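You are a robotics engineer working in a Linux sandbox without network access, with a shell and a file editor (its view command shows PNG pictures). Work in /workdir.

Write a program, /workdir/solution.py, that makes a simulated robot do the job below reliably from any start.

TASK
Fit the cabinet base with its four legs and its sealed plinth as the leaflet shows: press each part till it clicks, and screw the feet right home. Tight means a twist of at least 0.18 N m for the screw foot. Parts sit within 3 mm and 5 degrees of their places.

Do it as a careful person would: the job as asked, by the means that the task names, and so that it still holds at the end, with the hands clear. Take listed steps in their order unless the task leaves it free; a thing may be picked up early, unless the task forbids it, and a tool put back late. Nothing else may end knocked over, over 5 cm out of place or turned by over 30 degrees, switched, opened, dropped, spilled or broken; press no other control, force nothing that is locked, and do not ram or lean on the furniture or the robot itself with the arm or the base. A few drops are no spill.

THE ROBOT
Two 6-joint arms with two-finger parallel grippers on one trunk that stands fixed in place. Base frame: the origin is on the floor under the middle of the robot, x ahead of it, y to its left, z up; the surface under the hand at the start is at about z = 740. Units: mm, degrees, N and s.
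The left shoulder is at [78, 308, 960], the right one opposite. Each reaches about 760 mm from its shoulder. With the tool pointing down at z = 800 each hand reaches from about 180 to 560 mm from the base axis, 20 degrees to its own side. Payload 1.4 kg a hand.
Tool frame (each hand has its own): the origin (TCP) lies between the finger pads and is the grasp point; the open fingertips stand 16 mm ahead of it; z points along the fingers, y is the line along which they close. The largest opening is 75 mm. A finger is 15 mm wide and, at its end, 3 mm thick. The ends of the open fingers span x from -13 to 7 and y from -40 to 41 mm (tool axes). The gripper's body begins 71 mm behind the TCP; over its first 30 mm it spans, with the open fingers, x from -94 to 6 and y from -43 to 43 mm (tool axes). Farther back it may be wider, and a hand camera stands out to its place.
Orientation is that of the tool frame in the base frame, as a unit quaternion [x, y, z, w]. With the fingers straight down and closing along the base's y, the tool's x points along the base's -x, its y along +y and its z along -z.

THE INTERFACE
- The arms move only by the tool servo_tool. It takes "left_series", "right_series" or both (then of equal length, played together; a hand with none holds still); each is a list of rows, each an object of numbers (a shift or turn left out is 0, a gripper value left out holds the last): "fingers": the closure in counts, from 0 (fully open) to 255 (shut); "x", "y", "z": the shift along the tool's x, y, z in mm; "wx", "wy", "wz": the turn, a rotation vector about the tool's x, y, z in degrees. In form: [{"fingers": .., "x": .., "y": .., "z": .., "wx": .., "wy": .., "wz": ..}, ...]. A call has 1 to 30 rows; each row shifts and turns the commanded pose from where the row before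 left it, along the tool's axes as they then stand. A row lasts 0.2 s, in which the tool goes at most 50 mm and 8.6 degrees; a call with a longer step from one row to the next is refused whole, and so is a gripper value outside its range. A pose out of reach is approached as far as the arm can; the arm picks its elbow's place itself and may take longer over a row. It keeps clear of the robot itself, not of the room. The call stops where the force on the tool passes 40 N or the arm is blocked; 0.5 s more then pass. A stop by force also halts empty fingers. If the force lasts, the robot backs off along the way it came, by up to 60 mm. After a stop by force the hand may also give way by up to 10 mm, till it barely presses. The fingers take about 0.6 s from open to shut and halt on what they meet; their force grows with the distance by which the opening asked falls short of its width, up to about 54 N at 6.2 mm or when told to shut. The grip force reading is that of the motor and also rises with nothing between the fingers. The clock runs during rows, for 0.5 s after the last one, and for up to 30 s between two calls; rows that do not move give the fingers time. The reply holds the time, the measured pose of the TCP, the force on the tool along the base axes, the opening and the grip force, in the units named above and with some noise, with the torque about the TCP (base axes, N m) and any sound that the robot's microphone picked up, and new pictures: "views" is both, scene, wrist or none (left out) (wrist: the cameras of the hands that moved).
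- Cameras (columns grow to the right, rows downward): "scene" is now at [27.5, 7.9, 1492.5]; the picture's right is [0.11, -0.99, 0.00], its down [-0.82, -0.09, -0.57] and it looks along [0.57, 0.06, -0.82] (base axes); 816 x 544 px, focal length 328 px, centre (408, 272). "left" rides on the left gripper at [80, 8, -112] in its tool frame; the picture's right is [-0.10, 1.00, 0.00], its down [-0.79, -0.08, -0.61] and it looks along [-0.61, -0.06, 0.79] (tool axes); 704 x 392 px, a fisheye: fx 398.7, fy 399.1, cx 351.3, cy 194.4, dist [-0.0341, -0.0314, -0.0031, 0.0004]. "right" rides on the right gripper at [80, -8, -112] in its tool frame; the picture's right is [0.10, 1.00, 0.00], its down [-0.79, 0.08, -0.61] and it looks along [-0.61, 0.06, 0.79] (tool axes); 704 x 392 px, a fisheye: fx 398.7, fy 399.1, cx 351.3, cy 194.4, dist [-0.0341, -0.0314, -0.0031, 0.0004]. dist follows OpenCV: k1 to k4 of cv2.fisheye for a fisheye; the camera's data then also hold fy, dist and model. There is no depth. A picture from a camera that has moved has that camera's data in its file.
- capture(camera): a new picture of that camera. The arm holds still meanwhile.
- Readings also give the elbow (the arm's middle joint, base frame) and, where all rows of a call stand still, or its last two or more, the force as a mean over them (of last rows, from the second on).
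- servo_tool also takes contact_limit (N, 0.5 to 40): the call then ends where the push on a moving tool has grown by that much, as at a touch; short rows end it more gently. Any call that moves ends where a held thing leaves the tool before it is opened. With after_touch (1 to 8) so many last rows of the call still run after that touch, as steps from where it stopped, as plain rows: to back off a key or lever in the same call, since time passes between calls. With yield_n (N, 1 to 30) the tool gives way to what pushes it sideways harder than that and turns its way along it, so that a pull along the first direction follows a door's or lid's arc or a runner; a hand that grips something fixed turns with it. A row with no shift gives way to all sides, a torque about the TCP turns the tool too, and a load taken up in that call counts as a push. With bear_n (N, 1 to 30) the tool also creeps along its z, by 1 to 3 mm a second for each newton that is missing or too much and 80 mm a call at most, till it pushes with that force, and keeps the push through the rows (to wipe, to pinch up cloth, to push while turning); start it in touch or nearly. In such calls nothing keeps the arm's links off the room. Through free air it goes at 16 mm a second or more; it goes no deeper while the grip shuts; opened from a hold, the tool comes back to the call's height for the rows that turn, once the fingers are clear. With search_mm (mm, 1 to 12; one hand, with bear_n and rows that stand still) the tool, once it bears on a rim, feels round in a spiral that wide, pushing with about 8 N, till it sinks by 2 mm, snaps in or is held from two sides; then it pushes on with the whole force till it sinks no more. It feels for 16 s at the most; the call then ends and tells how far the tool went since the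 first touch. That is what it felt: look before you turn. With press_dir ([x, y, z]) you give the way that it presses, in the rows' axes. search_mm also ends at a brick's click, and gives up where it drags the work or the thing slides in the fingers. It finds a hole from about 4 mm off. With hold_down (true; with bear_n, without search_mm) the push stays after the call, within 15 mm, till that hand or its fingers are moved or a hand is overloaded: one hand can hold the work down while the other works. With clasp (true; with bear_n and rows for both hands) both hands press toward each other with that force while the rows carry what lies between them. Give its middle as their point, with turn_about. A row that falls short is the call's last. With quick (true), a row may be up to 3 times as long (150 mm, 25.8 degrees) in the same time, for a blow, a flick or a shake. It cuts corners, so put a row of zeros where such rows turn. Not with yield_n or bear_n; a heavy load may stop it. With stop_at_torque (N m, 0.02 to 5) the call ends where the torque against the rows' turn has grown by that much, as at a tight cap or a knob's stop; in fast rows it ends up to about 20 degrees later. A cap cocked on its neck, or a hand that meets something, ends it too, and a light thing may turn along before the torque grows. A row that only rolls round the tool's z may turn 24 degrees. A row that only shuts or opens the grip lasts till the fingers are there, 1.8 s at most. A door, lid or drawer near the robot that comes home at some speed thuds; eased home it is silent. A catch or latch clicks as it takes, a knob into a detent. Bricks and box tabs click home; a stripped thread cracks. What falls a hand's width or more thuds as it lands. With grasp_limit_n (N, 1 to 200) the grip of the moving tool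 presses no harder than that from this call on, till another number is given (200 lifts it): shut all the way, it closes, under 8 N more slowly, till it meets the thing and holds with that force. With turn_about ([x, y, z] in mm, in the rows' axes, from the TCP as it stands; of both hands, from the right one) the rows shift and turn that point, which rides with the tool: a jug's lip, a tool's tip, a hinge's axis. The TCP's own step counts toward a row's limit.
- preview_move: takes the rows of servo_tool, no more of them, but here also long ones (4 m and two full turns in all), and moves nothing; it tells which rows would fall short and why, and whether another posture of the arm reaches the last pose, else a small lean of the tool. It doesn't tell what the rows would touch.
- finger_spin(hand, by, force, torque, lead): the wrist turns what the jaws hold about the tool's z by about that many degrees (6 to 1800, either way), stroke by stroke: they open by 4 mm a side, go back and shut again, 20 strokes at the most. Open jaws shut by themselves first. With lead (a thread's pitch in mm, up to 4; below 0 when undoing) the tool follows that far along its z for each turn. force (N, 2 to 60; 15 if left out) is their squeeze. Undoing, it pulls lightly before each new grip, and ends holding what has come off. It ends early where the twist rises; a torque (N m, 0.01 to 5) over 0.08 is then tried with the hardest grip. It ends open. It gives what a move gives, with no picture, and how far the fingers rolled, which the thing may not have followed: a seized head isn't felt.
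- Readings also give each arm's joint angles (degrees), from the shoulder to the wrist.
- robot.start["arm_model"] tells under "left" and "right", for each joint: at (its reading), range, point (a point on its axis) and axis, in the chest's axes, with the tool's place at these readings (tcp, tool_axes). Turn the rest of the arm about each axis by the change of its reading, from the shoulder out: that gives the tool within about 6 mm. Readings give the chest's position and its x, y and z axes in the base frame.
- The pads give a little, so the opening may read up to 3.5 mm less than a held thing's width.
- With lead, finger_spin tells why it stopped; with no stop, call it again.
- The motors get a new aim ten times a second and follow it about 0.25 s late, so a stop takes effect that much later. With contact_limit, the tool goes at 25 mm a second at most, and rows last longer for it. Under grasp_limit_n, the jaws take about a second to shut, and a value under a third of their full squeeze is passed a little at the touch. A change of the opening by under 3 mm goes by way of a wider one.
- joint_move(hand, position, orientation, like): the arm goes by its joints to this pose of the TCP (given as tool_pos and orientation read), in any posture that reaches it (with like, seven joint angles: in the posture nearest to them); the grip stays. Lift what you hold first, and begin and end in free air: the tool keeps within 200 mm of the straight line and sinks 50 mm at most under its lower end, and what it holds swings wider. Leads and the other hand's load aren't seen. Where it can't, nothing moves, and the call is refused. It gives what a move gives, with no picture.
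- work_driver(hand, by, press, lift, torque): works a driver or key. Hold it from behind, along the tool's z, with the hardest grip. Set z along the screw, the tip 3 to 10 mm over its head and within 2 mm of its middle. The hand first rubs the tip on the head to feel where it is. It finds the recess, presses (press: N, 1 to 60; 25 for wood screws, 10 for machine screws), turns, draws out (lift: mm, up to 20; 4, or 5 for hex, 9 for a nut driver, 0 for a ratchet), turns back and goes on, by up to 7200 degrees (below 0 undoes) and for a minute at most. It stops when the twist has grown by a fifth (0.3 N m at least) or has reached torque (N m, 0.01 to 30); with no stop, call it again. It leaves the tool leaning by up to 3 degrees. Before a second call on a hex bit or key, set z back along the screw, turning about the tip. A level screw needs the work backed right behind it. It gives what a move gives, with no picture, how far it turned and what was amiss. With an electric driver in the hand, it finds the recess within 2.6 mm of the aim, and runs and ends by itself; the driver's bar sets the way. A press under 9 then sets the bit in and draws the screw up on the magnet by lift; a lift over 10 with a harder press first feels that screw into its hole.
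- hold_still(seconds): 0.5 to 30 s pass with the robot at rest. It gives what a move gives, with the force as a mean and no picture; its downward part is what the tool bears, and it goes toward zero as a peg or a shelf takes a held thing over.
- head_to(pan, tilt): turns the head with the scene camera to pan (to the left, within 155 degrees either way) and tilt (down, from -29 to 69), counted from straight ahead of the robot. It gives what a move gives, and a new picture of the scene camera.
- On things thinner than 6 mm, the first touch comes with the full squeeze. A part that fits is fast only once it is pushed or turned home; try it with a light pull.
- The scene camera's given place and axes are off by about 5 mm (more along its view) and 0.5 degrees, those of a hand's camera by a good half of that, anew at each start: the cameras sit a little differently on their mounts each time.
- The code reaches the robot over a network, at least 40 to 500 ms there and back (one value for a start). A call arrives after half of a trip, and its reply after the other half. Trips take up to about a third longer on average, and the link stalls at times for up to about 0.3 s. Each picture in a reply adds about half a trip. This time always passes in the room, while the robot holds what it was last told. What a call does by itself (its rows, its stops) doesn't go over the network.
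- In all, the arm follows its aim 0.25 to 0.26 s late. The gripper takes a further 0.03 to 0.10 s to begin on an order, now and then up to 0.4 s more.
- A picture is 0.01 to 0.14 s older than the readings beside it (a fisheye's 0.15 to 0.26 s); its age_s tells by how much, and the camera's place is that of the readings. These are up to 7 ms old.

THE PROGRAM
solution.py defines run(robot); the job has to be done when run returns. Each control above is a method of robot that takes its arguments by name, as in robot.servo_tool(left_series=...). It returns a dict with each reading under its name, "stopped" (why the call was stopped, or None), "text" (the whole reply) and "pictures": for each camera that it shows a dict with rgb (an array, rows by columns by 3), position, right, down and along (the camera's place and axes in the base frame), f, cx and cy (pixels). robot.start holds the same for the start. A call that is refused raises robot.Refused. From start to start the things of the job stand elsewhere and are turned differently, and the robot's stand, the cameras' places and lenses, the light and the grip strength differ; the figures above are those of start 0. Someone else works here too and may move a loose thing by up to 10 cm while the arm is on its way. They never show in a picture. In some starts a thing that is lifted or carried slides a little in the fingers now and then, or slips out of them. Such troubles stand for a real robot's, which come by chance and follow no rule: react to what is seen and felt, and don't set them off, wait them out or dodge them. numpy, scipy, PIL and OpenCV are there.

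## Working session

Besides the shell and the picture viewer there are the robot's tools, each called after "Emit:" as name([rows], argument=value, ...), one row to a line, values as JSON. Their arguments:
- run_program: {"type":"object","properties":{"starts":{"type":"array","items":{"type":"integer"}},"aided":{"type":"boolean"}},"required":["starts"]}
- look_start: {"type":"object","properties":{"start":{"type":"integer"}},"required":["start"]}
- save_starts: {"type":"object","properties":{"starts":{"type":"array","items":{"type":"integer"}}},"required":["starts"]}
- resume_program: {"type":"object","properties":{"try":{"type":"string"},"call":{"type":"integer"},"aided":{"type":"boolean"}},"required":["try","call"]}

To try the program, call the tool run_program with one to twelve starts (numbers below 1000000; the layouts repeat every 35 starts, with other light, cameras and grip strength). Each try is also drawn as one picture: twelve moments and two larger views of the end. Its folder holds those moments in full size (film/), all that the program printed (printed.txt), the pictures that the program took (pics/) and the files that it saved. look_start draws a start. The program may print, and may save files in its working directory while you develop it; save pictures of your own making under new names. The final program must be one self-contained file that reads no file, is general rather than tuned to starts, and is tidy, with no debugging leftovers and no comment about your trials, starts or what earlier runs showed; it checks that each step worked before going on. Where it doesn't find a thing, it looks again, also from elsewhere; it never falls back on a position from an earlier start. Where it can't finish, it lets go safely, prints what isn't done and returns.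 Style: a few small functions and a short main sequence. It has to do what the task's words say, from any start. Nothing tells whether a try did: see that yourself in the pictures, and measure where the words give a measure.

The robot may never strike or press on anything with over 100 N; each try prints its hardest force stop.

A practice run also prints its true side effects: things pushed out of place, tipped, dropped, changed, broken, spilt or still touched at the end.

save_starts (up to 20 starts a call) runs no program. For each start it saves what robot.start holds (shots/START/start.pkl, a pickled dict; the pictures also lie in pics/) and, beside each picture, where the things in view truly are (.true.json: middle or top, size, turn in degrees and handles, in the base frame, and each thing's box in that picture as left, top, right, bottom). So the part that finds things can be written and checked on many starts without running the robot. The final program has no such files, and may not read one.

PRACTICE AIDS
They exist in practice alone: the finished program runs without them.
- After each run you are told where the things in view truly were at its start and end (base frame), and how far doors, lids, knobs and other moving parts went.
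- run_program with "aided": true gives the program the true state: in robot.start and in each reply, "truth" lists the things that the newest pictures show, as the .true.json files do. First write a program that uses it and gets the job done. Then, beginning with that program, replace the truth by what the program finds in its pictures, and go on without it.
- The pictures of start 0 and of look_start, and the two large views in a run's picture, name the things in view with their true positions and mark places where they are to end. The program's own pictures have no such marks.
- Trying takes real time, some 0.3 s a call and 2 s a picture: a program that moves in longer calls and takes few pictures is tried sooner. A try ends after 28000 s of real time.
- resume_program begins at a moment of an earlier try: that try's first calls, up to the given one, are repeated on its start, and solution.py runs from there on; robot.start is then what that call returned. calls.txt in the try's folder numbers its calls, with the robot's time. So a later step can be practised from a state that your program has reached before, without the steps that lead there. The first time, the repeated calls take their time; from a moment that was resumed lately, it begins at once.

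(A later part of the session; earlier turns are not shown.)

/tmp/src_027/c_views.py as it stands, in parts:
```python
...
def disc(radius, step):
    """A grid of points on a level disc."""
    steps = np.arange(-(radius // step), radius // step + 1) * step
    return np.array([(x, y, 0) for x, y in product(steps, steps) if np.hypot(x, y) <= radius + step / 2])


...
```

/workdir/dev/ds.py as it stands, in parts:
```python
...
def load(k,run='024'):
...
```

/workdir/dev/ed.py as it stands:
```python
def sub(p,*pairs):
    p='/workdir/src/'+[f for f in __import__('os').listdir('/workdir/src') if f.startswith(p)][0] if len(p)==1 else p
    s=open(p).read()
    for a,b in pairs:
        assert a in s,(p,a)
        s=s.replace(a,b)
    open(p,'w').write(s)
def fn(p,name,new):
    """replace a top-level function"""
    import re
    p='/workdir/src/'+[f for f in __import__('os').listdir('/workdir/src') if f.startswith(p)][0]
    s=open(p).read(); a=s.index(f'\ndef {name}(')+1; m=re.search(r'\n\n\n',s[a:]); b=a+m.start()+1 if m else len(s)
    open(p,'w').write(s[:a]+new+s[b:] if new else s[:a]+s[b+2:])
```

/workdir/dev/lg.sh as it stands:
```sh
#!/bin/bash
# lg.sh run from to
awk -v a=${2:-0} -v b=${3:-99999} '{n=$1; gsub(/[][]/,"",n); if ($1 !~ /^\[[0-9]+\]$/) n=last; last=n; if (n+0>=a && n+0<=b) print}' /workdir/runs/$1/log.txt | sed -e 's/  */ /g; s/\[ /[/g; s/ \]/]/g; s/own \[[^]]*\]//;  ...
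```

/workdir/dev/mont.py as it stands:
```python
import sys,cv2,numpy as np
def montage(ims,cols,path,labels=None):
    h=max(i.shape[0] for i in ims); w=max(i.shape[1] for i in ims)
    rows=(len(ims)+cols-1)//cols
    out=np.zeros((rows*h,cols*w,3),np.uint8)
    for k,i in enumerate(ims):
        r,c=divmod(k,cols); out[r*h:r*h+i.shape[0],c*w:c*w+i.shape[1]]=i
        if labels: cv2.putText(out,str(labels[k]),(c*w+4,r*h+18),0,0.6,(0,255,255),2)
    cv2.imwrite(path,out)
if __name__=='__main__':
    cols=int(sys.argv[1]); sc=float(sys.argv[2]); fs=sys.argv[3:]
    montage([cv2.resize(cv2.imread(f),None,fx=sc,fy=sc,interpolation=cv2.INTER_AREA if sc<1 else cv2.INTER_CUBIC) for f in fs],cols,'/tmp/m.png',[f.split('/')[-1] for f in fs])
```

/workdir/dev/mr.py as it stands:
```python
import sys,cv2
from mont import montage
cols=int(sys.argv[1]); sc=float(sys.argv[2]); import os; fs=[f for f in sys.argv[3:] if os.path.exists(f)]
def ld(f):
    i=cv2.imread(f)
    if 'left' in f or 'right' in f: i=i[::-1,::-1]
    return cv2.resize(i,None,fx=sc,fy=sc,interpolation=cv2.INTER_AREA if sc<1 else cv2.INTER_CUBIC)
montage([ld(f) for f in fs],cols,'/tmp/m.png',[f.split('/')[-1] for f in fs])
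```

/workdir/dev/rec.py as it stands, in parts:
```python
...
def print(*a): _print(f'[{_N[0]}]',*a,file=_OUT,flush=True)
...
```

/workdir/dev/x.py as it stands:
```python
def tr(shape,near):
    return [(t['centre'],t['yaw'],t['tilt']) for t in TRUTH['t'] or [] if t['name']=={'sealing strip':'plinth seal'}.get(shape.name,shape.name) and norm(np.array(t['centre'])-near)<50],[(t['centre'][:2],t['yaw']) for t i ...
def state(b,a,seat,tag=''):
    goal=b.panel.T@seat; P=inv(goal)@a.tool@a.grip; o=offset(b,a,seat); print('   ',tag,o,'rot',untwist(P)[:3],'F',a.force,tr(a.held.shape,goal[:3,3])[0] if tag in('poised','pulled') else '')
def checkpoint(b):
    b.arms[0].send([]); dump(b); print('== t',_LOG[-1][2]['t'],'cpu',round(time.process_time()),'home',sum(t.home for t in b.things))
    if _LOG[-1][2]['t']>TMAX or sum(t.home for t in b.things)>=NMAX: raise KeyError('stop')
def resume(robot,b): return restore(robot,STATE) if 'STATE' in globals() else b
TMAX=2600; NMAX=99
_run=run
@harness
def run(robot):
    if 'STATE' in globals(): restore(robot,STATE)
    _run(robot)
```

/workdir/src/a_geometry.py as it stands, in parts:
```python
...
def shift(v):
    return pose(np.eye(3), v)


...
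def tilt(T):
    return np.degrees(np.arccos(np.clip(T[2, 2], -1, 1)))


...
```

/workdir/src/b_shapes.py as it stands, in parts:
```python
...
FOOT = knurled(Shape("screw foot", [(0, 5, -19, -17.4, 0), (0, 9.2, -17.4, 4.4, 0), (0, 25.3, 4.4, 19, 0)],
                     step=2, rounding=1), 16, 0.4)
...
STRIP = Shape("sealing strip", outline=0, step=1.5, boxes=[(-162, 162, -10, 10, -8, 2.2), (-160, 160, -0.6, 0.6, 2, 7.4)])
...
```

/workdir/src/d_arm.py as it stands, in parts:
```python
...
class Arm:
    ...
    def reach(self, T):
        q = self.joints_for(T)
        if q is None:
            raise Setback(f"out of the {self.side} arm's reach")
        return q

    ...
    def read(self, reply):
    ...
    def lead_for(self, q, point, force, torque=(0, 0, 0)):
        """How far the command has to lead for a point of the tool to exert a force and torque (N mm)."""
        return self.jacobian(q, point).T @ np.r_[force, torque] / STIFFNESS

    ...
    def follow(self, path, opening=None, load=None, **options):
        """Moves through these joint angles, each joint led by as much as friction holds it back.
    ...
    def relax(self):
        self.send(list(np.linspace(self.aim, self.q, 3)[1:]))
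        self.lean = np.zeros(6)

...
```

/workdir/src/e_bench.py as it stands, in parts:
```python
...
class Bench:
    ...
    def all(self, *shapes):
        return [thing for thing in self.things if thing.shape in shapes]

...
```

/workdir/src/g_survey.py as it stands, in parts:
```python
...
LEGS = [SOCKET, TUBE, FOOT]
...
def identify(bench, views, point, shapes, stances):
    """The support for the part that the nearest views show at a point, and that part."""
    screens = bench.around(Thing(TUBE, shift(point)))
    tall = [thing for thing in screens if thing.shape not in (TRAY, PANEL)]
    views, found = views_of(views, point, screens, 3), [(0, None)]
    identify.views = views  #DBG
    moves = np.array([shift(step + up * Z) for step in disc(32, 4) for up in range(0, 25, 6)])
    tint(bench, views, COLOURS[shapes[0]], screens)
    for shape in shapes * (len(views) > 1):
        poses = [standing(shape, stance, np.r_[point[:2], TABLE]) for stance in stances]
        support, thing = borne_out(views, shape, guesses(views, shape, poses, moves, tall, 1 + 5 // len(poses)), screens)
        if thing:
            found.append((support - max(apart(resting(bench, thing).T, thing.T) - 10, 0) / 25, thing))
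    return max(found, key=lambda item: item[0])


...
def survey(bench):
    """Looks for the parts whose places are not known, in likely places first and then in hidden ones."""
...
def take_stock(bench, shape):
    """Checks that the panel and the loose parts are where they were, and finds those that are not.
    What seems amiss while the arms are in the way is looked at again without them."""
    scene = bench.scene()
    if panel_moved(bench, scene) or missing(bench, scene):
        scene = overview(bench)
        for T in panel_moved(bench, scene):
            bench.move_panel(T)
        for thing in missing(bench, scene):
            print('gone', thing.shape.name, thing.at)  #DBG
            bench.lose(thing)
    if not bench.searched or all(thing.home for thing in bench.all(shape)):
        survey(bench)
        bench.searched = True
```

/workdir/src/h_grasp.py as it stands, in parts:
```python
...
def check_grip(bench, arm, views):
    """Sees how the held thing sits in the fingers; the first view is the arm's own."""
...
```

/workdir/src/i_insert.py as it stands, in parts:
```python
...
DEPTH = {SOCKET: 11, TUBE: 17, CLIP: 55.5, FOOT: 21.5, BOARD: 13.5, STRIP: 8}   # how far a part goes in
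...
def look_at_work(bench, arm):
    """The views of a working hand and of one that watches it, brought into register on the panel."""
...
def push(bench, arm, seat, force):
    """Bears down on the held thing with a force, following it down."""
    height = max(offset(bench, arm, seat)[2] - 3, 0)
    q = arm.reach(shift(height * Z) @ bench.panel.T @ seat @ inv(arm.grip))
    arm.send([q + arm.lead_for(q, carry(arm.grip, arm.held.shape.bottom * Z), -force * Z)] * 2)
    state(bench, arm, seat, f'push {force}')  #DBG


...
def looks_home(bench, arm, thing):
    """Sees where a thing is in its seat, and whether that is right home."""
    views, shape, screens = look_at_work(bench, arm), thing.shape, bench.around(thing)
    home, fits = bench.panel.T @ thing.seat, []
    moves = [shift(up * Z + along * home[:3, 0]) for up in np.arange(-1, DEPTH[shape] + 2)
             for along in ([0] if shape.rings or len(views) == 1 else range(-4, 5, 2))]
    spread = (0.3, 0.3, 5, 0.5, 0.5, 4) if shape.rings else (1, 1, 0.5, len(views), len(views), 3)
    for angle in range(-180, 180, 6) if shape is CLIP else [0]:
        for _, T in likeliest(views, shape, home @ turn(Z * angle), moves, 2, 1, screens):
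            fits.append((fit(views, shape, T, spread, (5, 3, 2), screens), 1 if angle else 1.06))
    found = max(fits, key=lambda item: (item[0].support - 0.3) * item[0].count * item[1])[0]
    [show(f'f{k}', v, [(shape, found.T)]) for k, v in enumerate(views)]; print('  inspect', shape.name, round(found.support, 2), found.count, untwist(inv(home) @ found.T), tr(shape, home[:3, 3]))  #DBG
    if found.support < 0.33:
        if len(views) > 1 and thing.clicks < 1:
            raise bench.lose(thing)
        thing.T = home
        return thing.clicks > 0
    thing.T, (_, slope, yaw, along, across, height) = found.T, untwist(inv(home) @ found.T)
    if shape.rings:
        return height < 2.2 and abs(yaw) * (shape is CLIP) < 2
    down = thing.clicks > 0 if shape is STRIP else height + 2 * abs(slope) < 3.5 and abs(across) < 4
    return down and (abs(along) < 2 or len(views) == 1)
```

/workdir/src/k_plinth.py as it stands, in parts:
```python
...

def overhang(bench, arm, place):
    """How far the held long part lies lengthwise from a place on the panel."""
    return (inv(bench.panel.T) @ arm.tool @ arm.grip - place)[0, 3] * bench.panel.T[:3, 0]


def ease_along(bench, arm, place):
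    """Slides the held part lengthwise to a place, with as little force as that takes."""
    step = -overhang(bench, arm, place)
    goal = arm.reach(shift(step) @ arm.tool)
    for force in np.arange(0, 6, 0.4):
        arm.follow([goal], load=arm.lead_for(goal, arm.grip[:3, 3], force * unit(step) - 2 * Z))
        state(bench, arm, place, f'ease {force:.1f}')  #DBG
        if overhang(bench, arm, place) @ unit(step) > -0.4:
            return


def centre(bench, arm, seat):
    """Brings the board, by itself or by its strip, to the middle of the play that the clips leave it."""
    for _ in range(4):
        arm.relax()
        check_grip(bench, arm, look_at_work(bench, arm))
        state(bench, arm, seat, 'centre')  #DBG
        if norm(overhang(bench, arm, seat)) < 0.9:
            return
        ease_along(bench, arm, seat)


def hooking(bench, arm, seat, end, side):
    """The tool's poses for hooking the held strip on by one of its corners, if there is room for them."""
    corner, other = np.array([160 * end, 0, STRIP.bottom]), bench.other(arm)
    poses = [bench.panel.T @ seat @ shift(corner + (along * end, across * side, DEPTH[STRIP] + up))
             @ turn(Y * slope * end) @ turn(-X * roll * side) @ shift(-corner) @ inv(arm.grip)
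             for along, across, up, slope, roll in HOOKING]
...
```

```bash
cd /workdir/dev; python - <<'EOF'
from ed import *
sub('g',('''        if thing:
            found.append((support - max(''','''        if thing:
            support *= 0.82 if shape is FOOT and tilt(thing.T) < 20 else 1   # a plain disc fits easily
            found.append((support - max('''),
('''    if not bench.searched or all(thing.home for thing in bench.all(shape)):
        survey(bench)
''','''    none_left = all(thing.home for thing in bench.all(shape))
    if none_left and bench.searched and shape in LEGS:   # one may have been taken for another kind
        bench.things = [thing for thing in bench.things if thing.seat is not None or thing.shape not in LEGS]
    if none_left or not bench.searched:
        survey(bench)
'''))
EOF
R=../runs/031_start73; ls $R/d10[3-9]* $R/d11* | sed 's/.*\///' | tr '\n' ' '; python mr.py 4 0.8 $R/d1035_p.jpg $R/d1049_h1.jpg $R/d1086_h1.jpg $R/d1094_f0.jpg $R/d1094_f1.jpg $R/d1109_f0.jpg $R/d1109_f1.jpg; W=130 ./lg.sh 031_start73 1034 1094 | grep -v "ease\|watch" | sed 's/F \[.*//' | cut -c1-100 | head -40
```

```text
d1035_p.jpg d1048_t.jpg d1049_h0.jpg d1049_h1.jpg d1049_t.jpg d1069_t.jpg d1070_h0.jpg d1070_h1.jpg d1070_t.jpg d1073_t.jpg d1074_h0.jpg d1074_h1.jpg d1074_t.jpg d1079_t.jpg d1080_h0.jpg d1080_h1.jpg d1080_t.jpg d1085_t.jpg d1086_h0.jpg d1086_h1.jpg d1086_t.jpg d1093_t.jpg d1094_f0.jpg d1094_f1.jpg d1094_t.jpg d1108_t.jpg d1109_f0.jpg d1109_f1.jpg d1109_t.jpg [1035] pick sealing strip left [424.9 312.3 772.8] 0 0.48 [-0. 0. -0.9 0.2 1.2 -0.1]
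[1042] grip 19.8 [-0. 0.3 -0.4 1. -1. 0.1]
[1048] panel 0.71 236 [0.1 0. 0.2 1.9 0.2 -1.5]
[1049] panel 0.71 235 [-0.2 -0.1 0.1 0.6 -2.1 -0.1]
[1049] inhand 0.51 [-0.2 -5.6 -0.5 -0.5 0.6 -2.1] 19.8
[1049] hook -1 1 True [-2.1 -0.7 14.4]
[1051] hooking [5.6 12.1 20.8] rot [-6. -4.9 -0.3] 
[1052] hooking [-4.9 11.1 18.9] rot [-5. -5.4 -0.4] 
[1053] hooking [0.8 10.5 7.4] rot [1.4 -2.1 0.1] 
[1059] push 8.5 [3.9 1.2 1.4] rot [0.8 -0.2 0.2] 
[1062] >> ['heard: snap'] None
[1067] push 10 [5.8 0.1 0.4] rot [1.5 0.1 -0.1] 
[1069] panel 0.68 199 [0.1 -0.1 -0.2 1. -1.8 -0.2]
[1070] panel 0.7 235 [-0.4 0. 0.1 -0.5 1. 0.8]
[1070] inhand 0.6 [-0.6 0.1 -0.3 0.6 0.2 -2.8] 19.4
[1070] centre [8.6 -0.7 -1.2] rot [0.9 0.2 -0.1] 
[1073] panel 0.69 199 [0. -0. 0.2 0.3 0.5 0.]
[1074] panel 0.7 235 [-0.4 0.1 -0.1 -0.9 0.6 0.9]
[1074] inhand 0.62 [-0.5 0.3 0.1 0.4 -0. -0.2] 19.4
[1074] centre [8. -0.7 -1.2] rot [0.8 0.2 -0.1] 
[1079] panel 0.69 199 [-0. -0. 0.1 -0.1 0.2 -0.1]
[1080] panel 0.71 235 [-0.3 0.1 -0.2 -0.8 0.6 1.1]
[1080] inhand 0.61 [-0.3 0.2 0. -0.2 -0.1 -0.1] 19.4
[1080] centre [7.4 -0.7 -1.2] rot [0.8 0.1 -0.1] 
[1085] panel 0.7 199 [0. 0. -0. 0.1 -0.1 0.2]
[1086] panel 0.69 235 [-0.4 0.1 -0.2 -0.9 0.8 0.9]
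[1086] inhand 0.57 [0. -0.2 -0.4 0.5 -0.3 0.2] 19.4
[1086] centre [6.7 -1.1 -1.] rot [1. -0.4 -0.6] 
[1093] panel 0.71 228 [-0. 0.1 -0.2 -0.4 0.6 -0.1]
[1094] panel 0.71 236 [-0.4 0. -0. -0.5 0.2 1.2]
[1094] inspect sealing strip 0.48 288 [0.3 0. -0.2 4.8 -2.5 10.4] ([], [([341, -56], -86.0)])
[1094] Setback: a sealing strip is not quite home
[1094] 6 ['run', 'work', 'fit_next', 'put_in', 'insert', 'finish']
```

View /tmp/m.png

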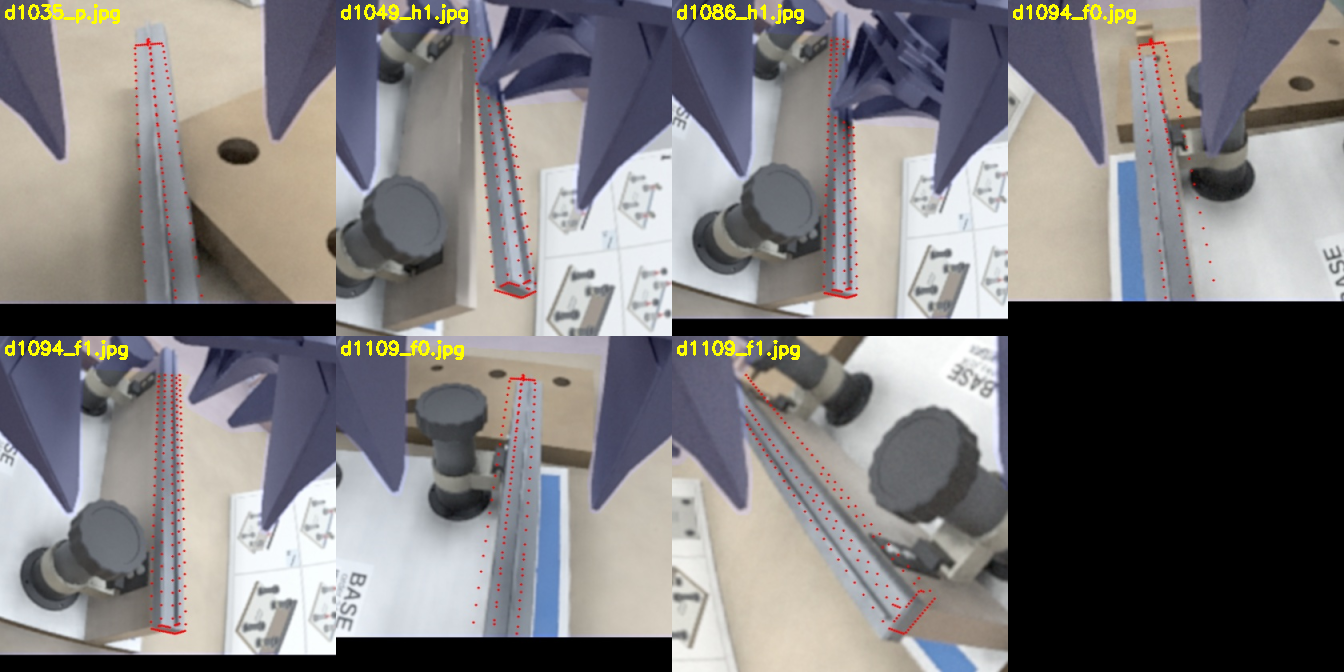

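```bash
cd /workdir/dev; python - <<'EOF'
import pickle,glob
L,V=pickle.load(open('/workdir/runs/031_start73/log.pkl','rb')); last=None
for i,(n,k,r) in enumerate(L):
    if i>985 and r.get('truth'):
        s=[(t['name'][-5:],[int(x) for x in t['centre']],int(t['yaw']),t['tilt']) for t in r['truth'] if 'plinth' in t['name'] or 'panel' in t['name']]
        if s!=last and len(s)>3: print(i+1,str(s).replace(' ',''))
        last=s if len(s)>3 else last
o=[]
for R in sorted(glob.glob('/workdir/runs/029*')+glob.glob('/workdir/runs/03*')):
    L,V=pickle.load(open(R+'/log.pkl','rb'))
    o.append([t['tilt'] for n,k,r in L for t in r.get('truth') or [] if t['name']=='plinth board'][-1])
print(o)
EOF
W=130 ./lg.sh 031_start73 1053 1068 | cut -c1-90
```

```text
987 [('panel',[341,-56,749],-86,0),('clip',[386,63,794],-84,0),('clip',[401,-167,794],-84,0),('board',[427,-48,804],-86,1)]
1051 [('panel',[341,-56,749],-86,0),('clip',[386,62,794],-84,0),('clip',[401,-167,794],-84,0),('board',[427,-48,804],-86,0)]
1052 [('panel',[341,-56,749],-86,0),('clip',[386,62,794],-85,0),('clip',[401,-167,794],-85,0),('board',[427,-49,804],-86,3)]
1053 [('panel',[341,-56,749],-86,0),('clip',[386,62,794],-86,0),('clip',[402,-167,794],-86,0),('board',[429,-49,804],-86,0)]
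1055 [('panel',[341,-56,749],-86,0),('clip',[386,62,794],-86,0),('clip',[402,-167,794],-86,0),('board',[429,-49,804],-86,1)]
1057 [('panel',[341,-56,749],-86,0),('clip',[386,62,794],-86,0),('clip',[402,-167,794],-86,0),('board',[430,-50,804],-86,1)]
1058 [('panel',[341,-56,749],-86,0),('clip',[387,62,794],-86,0),('clip',[403,-167,794],-86,0),('board',[430,-51,805],-86,3)]
1060 [('panel',[341,-56,749],-86,0),('clip',[387,62,794],-86,0),('clip',[403,-167,794],-86,0),('board',[430,-51,805],-86,4)]
1062 [('panel',[341,-56,749],-86,0),('clip',[387,62,794],-86,0),('clip',[403,-167,795],-86,0),('board',[430,-51,805],-86,4)]
1063 [('panel',[341,-56,749],-86,0),('clip',[386,62,794],-87,0),('clip',[403,-168,794],-86,0),('board',[430,-52,805],-86,5)]
1064 [('panel',[341,-56,749],-86,0),('clip',[386,62,794],-88,0),('clip',[403,-168,794],-87,0),('board',[430,-52,805],-86,6)]
1065 [('panel',[341,-56,749],-86,0),('clip',[386,62,795],-88,1),('clip',[402,-168,794],-88,0),('board',[430,-53,805],-86,7)]
1066 [('panel',[341,-56,749],-86,0),('clip',[386,61,795],-88,1),('clip',[402,-168,795],-88,0),('board',[430,-53,805],-86,8)]
1069 [('panel',[341,-56,749],-86,0),('clip',[386,61,795],-88,1),('clip',[402,-168,795],-88,1),('board',[430,-53,805],-86,8)]
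1071 [('panel',[341,-56,749],-86,0),('clip',[386,62,795],-88,1),('clip',[402,-168,794],-88,0),('board',[429,-53,805],-86,8)]
1075 [('panel',[341,-56,749],-86,0),('clip',[386,62,795],-88,1),('clip',[402,-168,794],-87,0),('board',[429,-52,805],-86,7)]
1078 [('panel',[341,-56,749],-86,0),('clip',[386,62,795],-88,1),('clip',[402,-168,794],-88,0),('board',[429,-52,805],-86,7)]
1081 [('panel',[341,-56,749],-86,0),('clip',[386,62,794],-88,0),('clip',[402,-168,794],-88,0),('board',[429,-52,805],-86,7)]
1087 [('panel',[341,-56,749],-86,0),('clip',[386,62,794],-88,0),('clip',[402,-168,794],-87,0),('board',[429,-52,805],-86,6)]
1089 [('panel',[341,-56,749],-86,0),('clip',[386,62,794],-88,0),('clip',[402,-168,794],-87,0),('board',[429,-52,805],-86,7)]
1091 [('panel',[341,-56,749],-86,0),('clip',[386,62,794],-88,0),('clip',[402,-168,794],-87,0),('board',[429,-52,805],-86,6)]
[0, 0, 0, 0, 0, 0, 0, 0, 0, 0, 0, 0, 0, 0, 0, 0, 0, 0, 0, 0, 2, 0, 0, 0, 0, 0, 0, 0, 0, 0, 0, 0, 0, 0, 0, 6]
[1053] hooking [0.8 10.5 7.4] rot [1.4 -2.1 0.1] F [3.1 -0.9 0.6] 
[1054] ease 0.0 [1.7 3.6 6.4] rot [1.6 -1.7 0.1] F [-2.8 3.3 0.2] 
[1055] ease 0.4 [2.2 2.4 6.2] rot [1.7 -1.6 0.2] F [-1.9 3.8 0.4] 
[1056] ease 0.8 [2.3 2.1 6.] rot [1.7 -1.6 0.2] F [-1.9 2.3 0.4] 
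[1057] ease 1.2 [2.7 1.4 6.] rot [1.6 -1.6 0.2] F [0.6 2.5 0.5] 
[1058] ease 1.6 [4.2 0. 5.9] rot [2. -2. 0.2] F [0.9 1.1 0.2] 
[1059] push 8.5 [3.9 1.2 1.4] rot [0.8 -0.2 0.2] F [-0.8 0.9 5.2] 
[1060] ease 0.0 [4.7 1.7 3.3] rot [1.2 0.2 0.3] F [0. 0.2 1.1] 
[1061] ease 0.4 [4.9 2.2 2.1] rot [1.1 0.3 0.3] F [0.2 0. 2.1] 
[1062] >> ['heard: snap'] None
[1062] ease 0.8 [5.2 2.2 2.] rot [1.2 0.1 0.2] F [4. -2.1 1.6] 
[1063] ease 1.2 [5.4 1.7 2.1] rot [1.4 0. 0.3] F [-0.7 2.9 -0.8] 
[1064] ease 1.6 [6.2 1.2 2.1] rot [1.5 -0.1 0.3] F [3.5 -0.6 2.1] 
[1065] ease 2.0 [6.6 0.8 2.] rot [1.6 -0.1 0.1] F [-1.9 3.8 -0.8] 
[1066] ease 2.4 [7. 0.5 1.7] rot [1.7 -0.1 0.1] F [-2.1 5.4 0.] 
[1067] push 10 [5.8 0.1 0.4] rot [1.5 0.1 -0.1] F [1.1 -0.3 9.1] 
```

```bash
cd /workdir/dev; cat > e7.py <<'EOF'
from ed import *
fn('k','overhang','''def overhang(bench, arm, place):
    """How far the held long part lies from a place on the panel: lengthwise and crosswise."""
    return (inv(bench.panel.T) @ arm.tool @ arm.grip - place)[:2, 3]
''')
fn('k','ease_along','''def ease_to(bench, arm, place, axis):
    """Slides the held part to a place, with as little force along one of the panel's axes as that takes."""
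    start, clicks = overhang(bench, arm, place), arm.clicks
    goal, way = arm.reach(shift(-bench.panel.T[:3, :2] @ start) @ arm.tool), -np.sign(start[axis])
    for force in np.arange(0, 6, 0.4):
        arm.follow([goal], load=arm.lead_for(goal, arm.grip[:3, 3], force * way * bench.panel.T[:3, axis] - 2 * Z))
        state(bench, arm, place, f'ease {axis} {force:.1f}')  #DBG
        if overhang(bench, arm, place)[axis] * way > -0.4 or arm.clicks > clicks:
            return
''')
fn('k','centre','''def centre(bench, arm, seat):
    """Brings the board, by itself or by its strip, to the middle of the play that the clips leave it;
    by the strip it is also set upright."""
    for _ in range(5):
        arm.relax()
        check_grip(bench, arm, look_at_work(bench, arm))
        state(bench, arm, seat, 'centre')  #DBG
        along, across = abs(overhang(bench, arm, seat))
        if across > 2.4 and arm.clicks > 0:
            ease_to(bench, arm, seat, 1)
            push(bench, arm, seat, 8)
        elif along > 0.9:
            ease_to(bench, arm, seat, 0)
        else:
            return
''')
sub('k',('''            ease_along(bench, arm, place)
''','''            ease_to(bench, arm, place, 0)
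'''))
sub('i',('''    moves = [shift(up * Z + along * home[:3, 0]) for up in np.arange(-1, DEPTH[shape] + 2)
             for along in ([0] if shape.rings or len(views) == 1 else range(-4, 5, 2))]
''','''    moves = [shift(up * Z + aside) for up in np.arange(-1, DEPTH[shape] + 2)
             for aside in ([0] if shape.rings or len(views) == 1 else disc(8, 2))]
'''),('''    down = thing.clicks > 0 if shape is STRIP else height + 2 * abs(slope) < 3.5 and abs(across) < 4
    return down and (abs(along) < 2 or len(views) == 1)''','''    down = thing.clicks > 0 if shape is STRIP else height + 2 * abs(slope) < 3.5
    return down and abs(across) < 3.2 and (abs(along) < 2 or len(views) == 1)'''))
EOF
python e7.py; grep -n "def disc" -A4 ../src/c_views.py; grep -h "inspect \(plinth board\|sealing\)" ../runs/029*/log.txt ../runs/03*/log.txt | sed 's/.*inspect \w* //; s/(.*//; s/[][]/ /g' | awk '{printf "%s%s ",substr($1,1,1),$8}'; echo; python - <<'EOF'
import re,glob
o=[]
for f in sorted(glob.glob('/workdir/runs/029*/log.txt')+glob.glob('/workdir/runs/03*/log.txt')):
    s=open(f).read()
    if 'hook ' not in s: continue
    k=int(f.split('start')[1].split('/')[0])%35
    m=re.findall(r'centre \[(.*?)\]',s.split('hook ')[-1]); o.append(m[0].split()[k in(0,25,28)])
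print(' '.join(o))
EOF
```

```text
190:def disc(radius, step):
191-    """A grid of points on a level disc."""
192-    steps = np.arange(-(radius // step), radius // step + 1) * step
193-    return np.array([(x, y, 0) for x, y in product(steps, steps) if np.hypot(x, y) <= radius + step / 2])
194-
b-1.1 s-0.7 b-1.1 s-0.6 b0.5 s-0. b-1.7 s-1.7 b-0.6 s-0.7 b-0.3 s-0.9 b-1.2 s-0.6 b-1.5 s-1.2 s-1.1 b-0.8 s-0.6 b-0.9 s-0.7 s-1. b-0.9 s-0.9 b-1.2 s-1.4 b-0.8 s-0.2 b-0.6 s-0.5 b-0.7 s0.5 b-1.7 s0. b0.2 s0.6 b-0. s-0.2 b-1.8 s-1.8 b-1.5 s-1.1 b0.8 s0.9 b-1.1 s-0.7 b-0.9 s-1. b-1. s-0.1 b-1.3 s-1.7 s-1.2 b0.2 s-0.7 b-0.9 s-0.9 b-0.6 s0.6 b0.3 s-0.7 b-1.1 s-2.5 s-0.8 
-0.6 -0.7 -0.8 -1.4 -0.6 -0.6 0.8 0.2 -0.7 -0.5 -1. -1.8 -0.2 -0.7 0.3 -0.1 -0.6 -0.9 -0.2 -0.5 1.1 -0.6 -1.5 0. -0.1 0.1 1. 1.1 2.3 8.6
```

```bash
cd /workdir; ls; ls dev | head -100; wc -l src/*.py; cat dev/mk.sh
```

```text
__pycache__
dev
pics
runs
shots
solution.py
src
start0
base0.py
base1.py
cal.pkl
cal2.pkl
dims.pkl
dims.py
dry.py
ds.py
e1.py
e2.py
e3.py
e4.py
e5.py
e6.py
e7.py
ed.py
kin.py
lastscene.py
lg.sh
lib.py
m0.py
m1.py
m10.py
m2.py
m3.py
m4.py
m5.py
m6.py
m7.py
m8.py
m9.py
mk.sh
mont.py
mr.py
pt.py
rec.py
sb.sh
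scn.py
sm.py
t1.py
t10.py
t11.py
t12.py
t13.py
t14.py
t15.py
t15b.py
t16.py
t17.py
t18.py
t19.py
t2.py
t20.py
t21.py
t22.py
t23.py
t24.py
t25.py
t26.py
t27.py
t28.py
t29.py
t3.py
t30.py
t31.py
t32.py
t33.py
t34.py
t35.py
t36.py
t37.py
t38.py
t39.py
t4.py
t40.py
t41.py
t42.py
t43.py
t44.py
t45.py
t46.py
t47.py
t48.py
t48.sh
t49.py
t5.py
t50.py
t51.py
t52.py
t53.py
t54.py
t55.py
t56.py
t6.py
t60.py
t61.py
t62.py
t63.py
t64.py
t65.py
    96 src/a_geometry.py
   148 src/b_shapes.py
   202 src/c_views.py
   238 src/d_arm.py
   160 src/e_bench.py
   119 src/f_calibrate.py
   388 src/g_survey.py
   269 src/h_grasp.py
   188 src/i_insert.py
   111 src/j_screw.py
    77 src/k_plinth.py
   194 src/l_main.py
  2190 total
#!/bin/bash
# mk.sh main.py [state.pkl]
cd /workdir; cat src/*.py dev/rec.py dev/x.py > solution.py
if [ -n "$2" ]; then python3 -c "
import pickle,base64
S=pickle.load(open('$2','rb')); S['arm_model']=pickle.load(open('shots/0/start.pkl','rb'))['arm_model']
print('import base64; STATE=pickle.loads(base64.b64decode(%r))'%base64.b64encode(pickle.dumps(S)))" >> solution.py; fi
cat $1 >> solution.py; python3 -m py_compile solution.py
```

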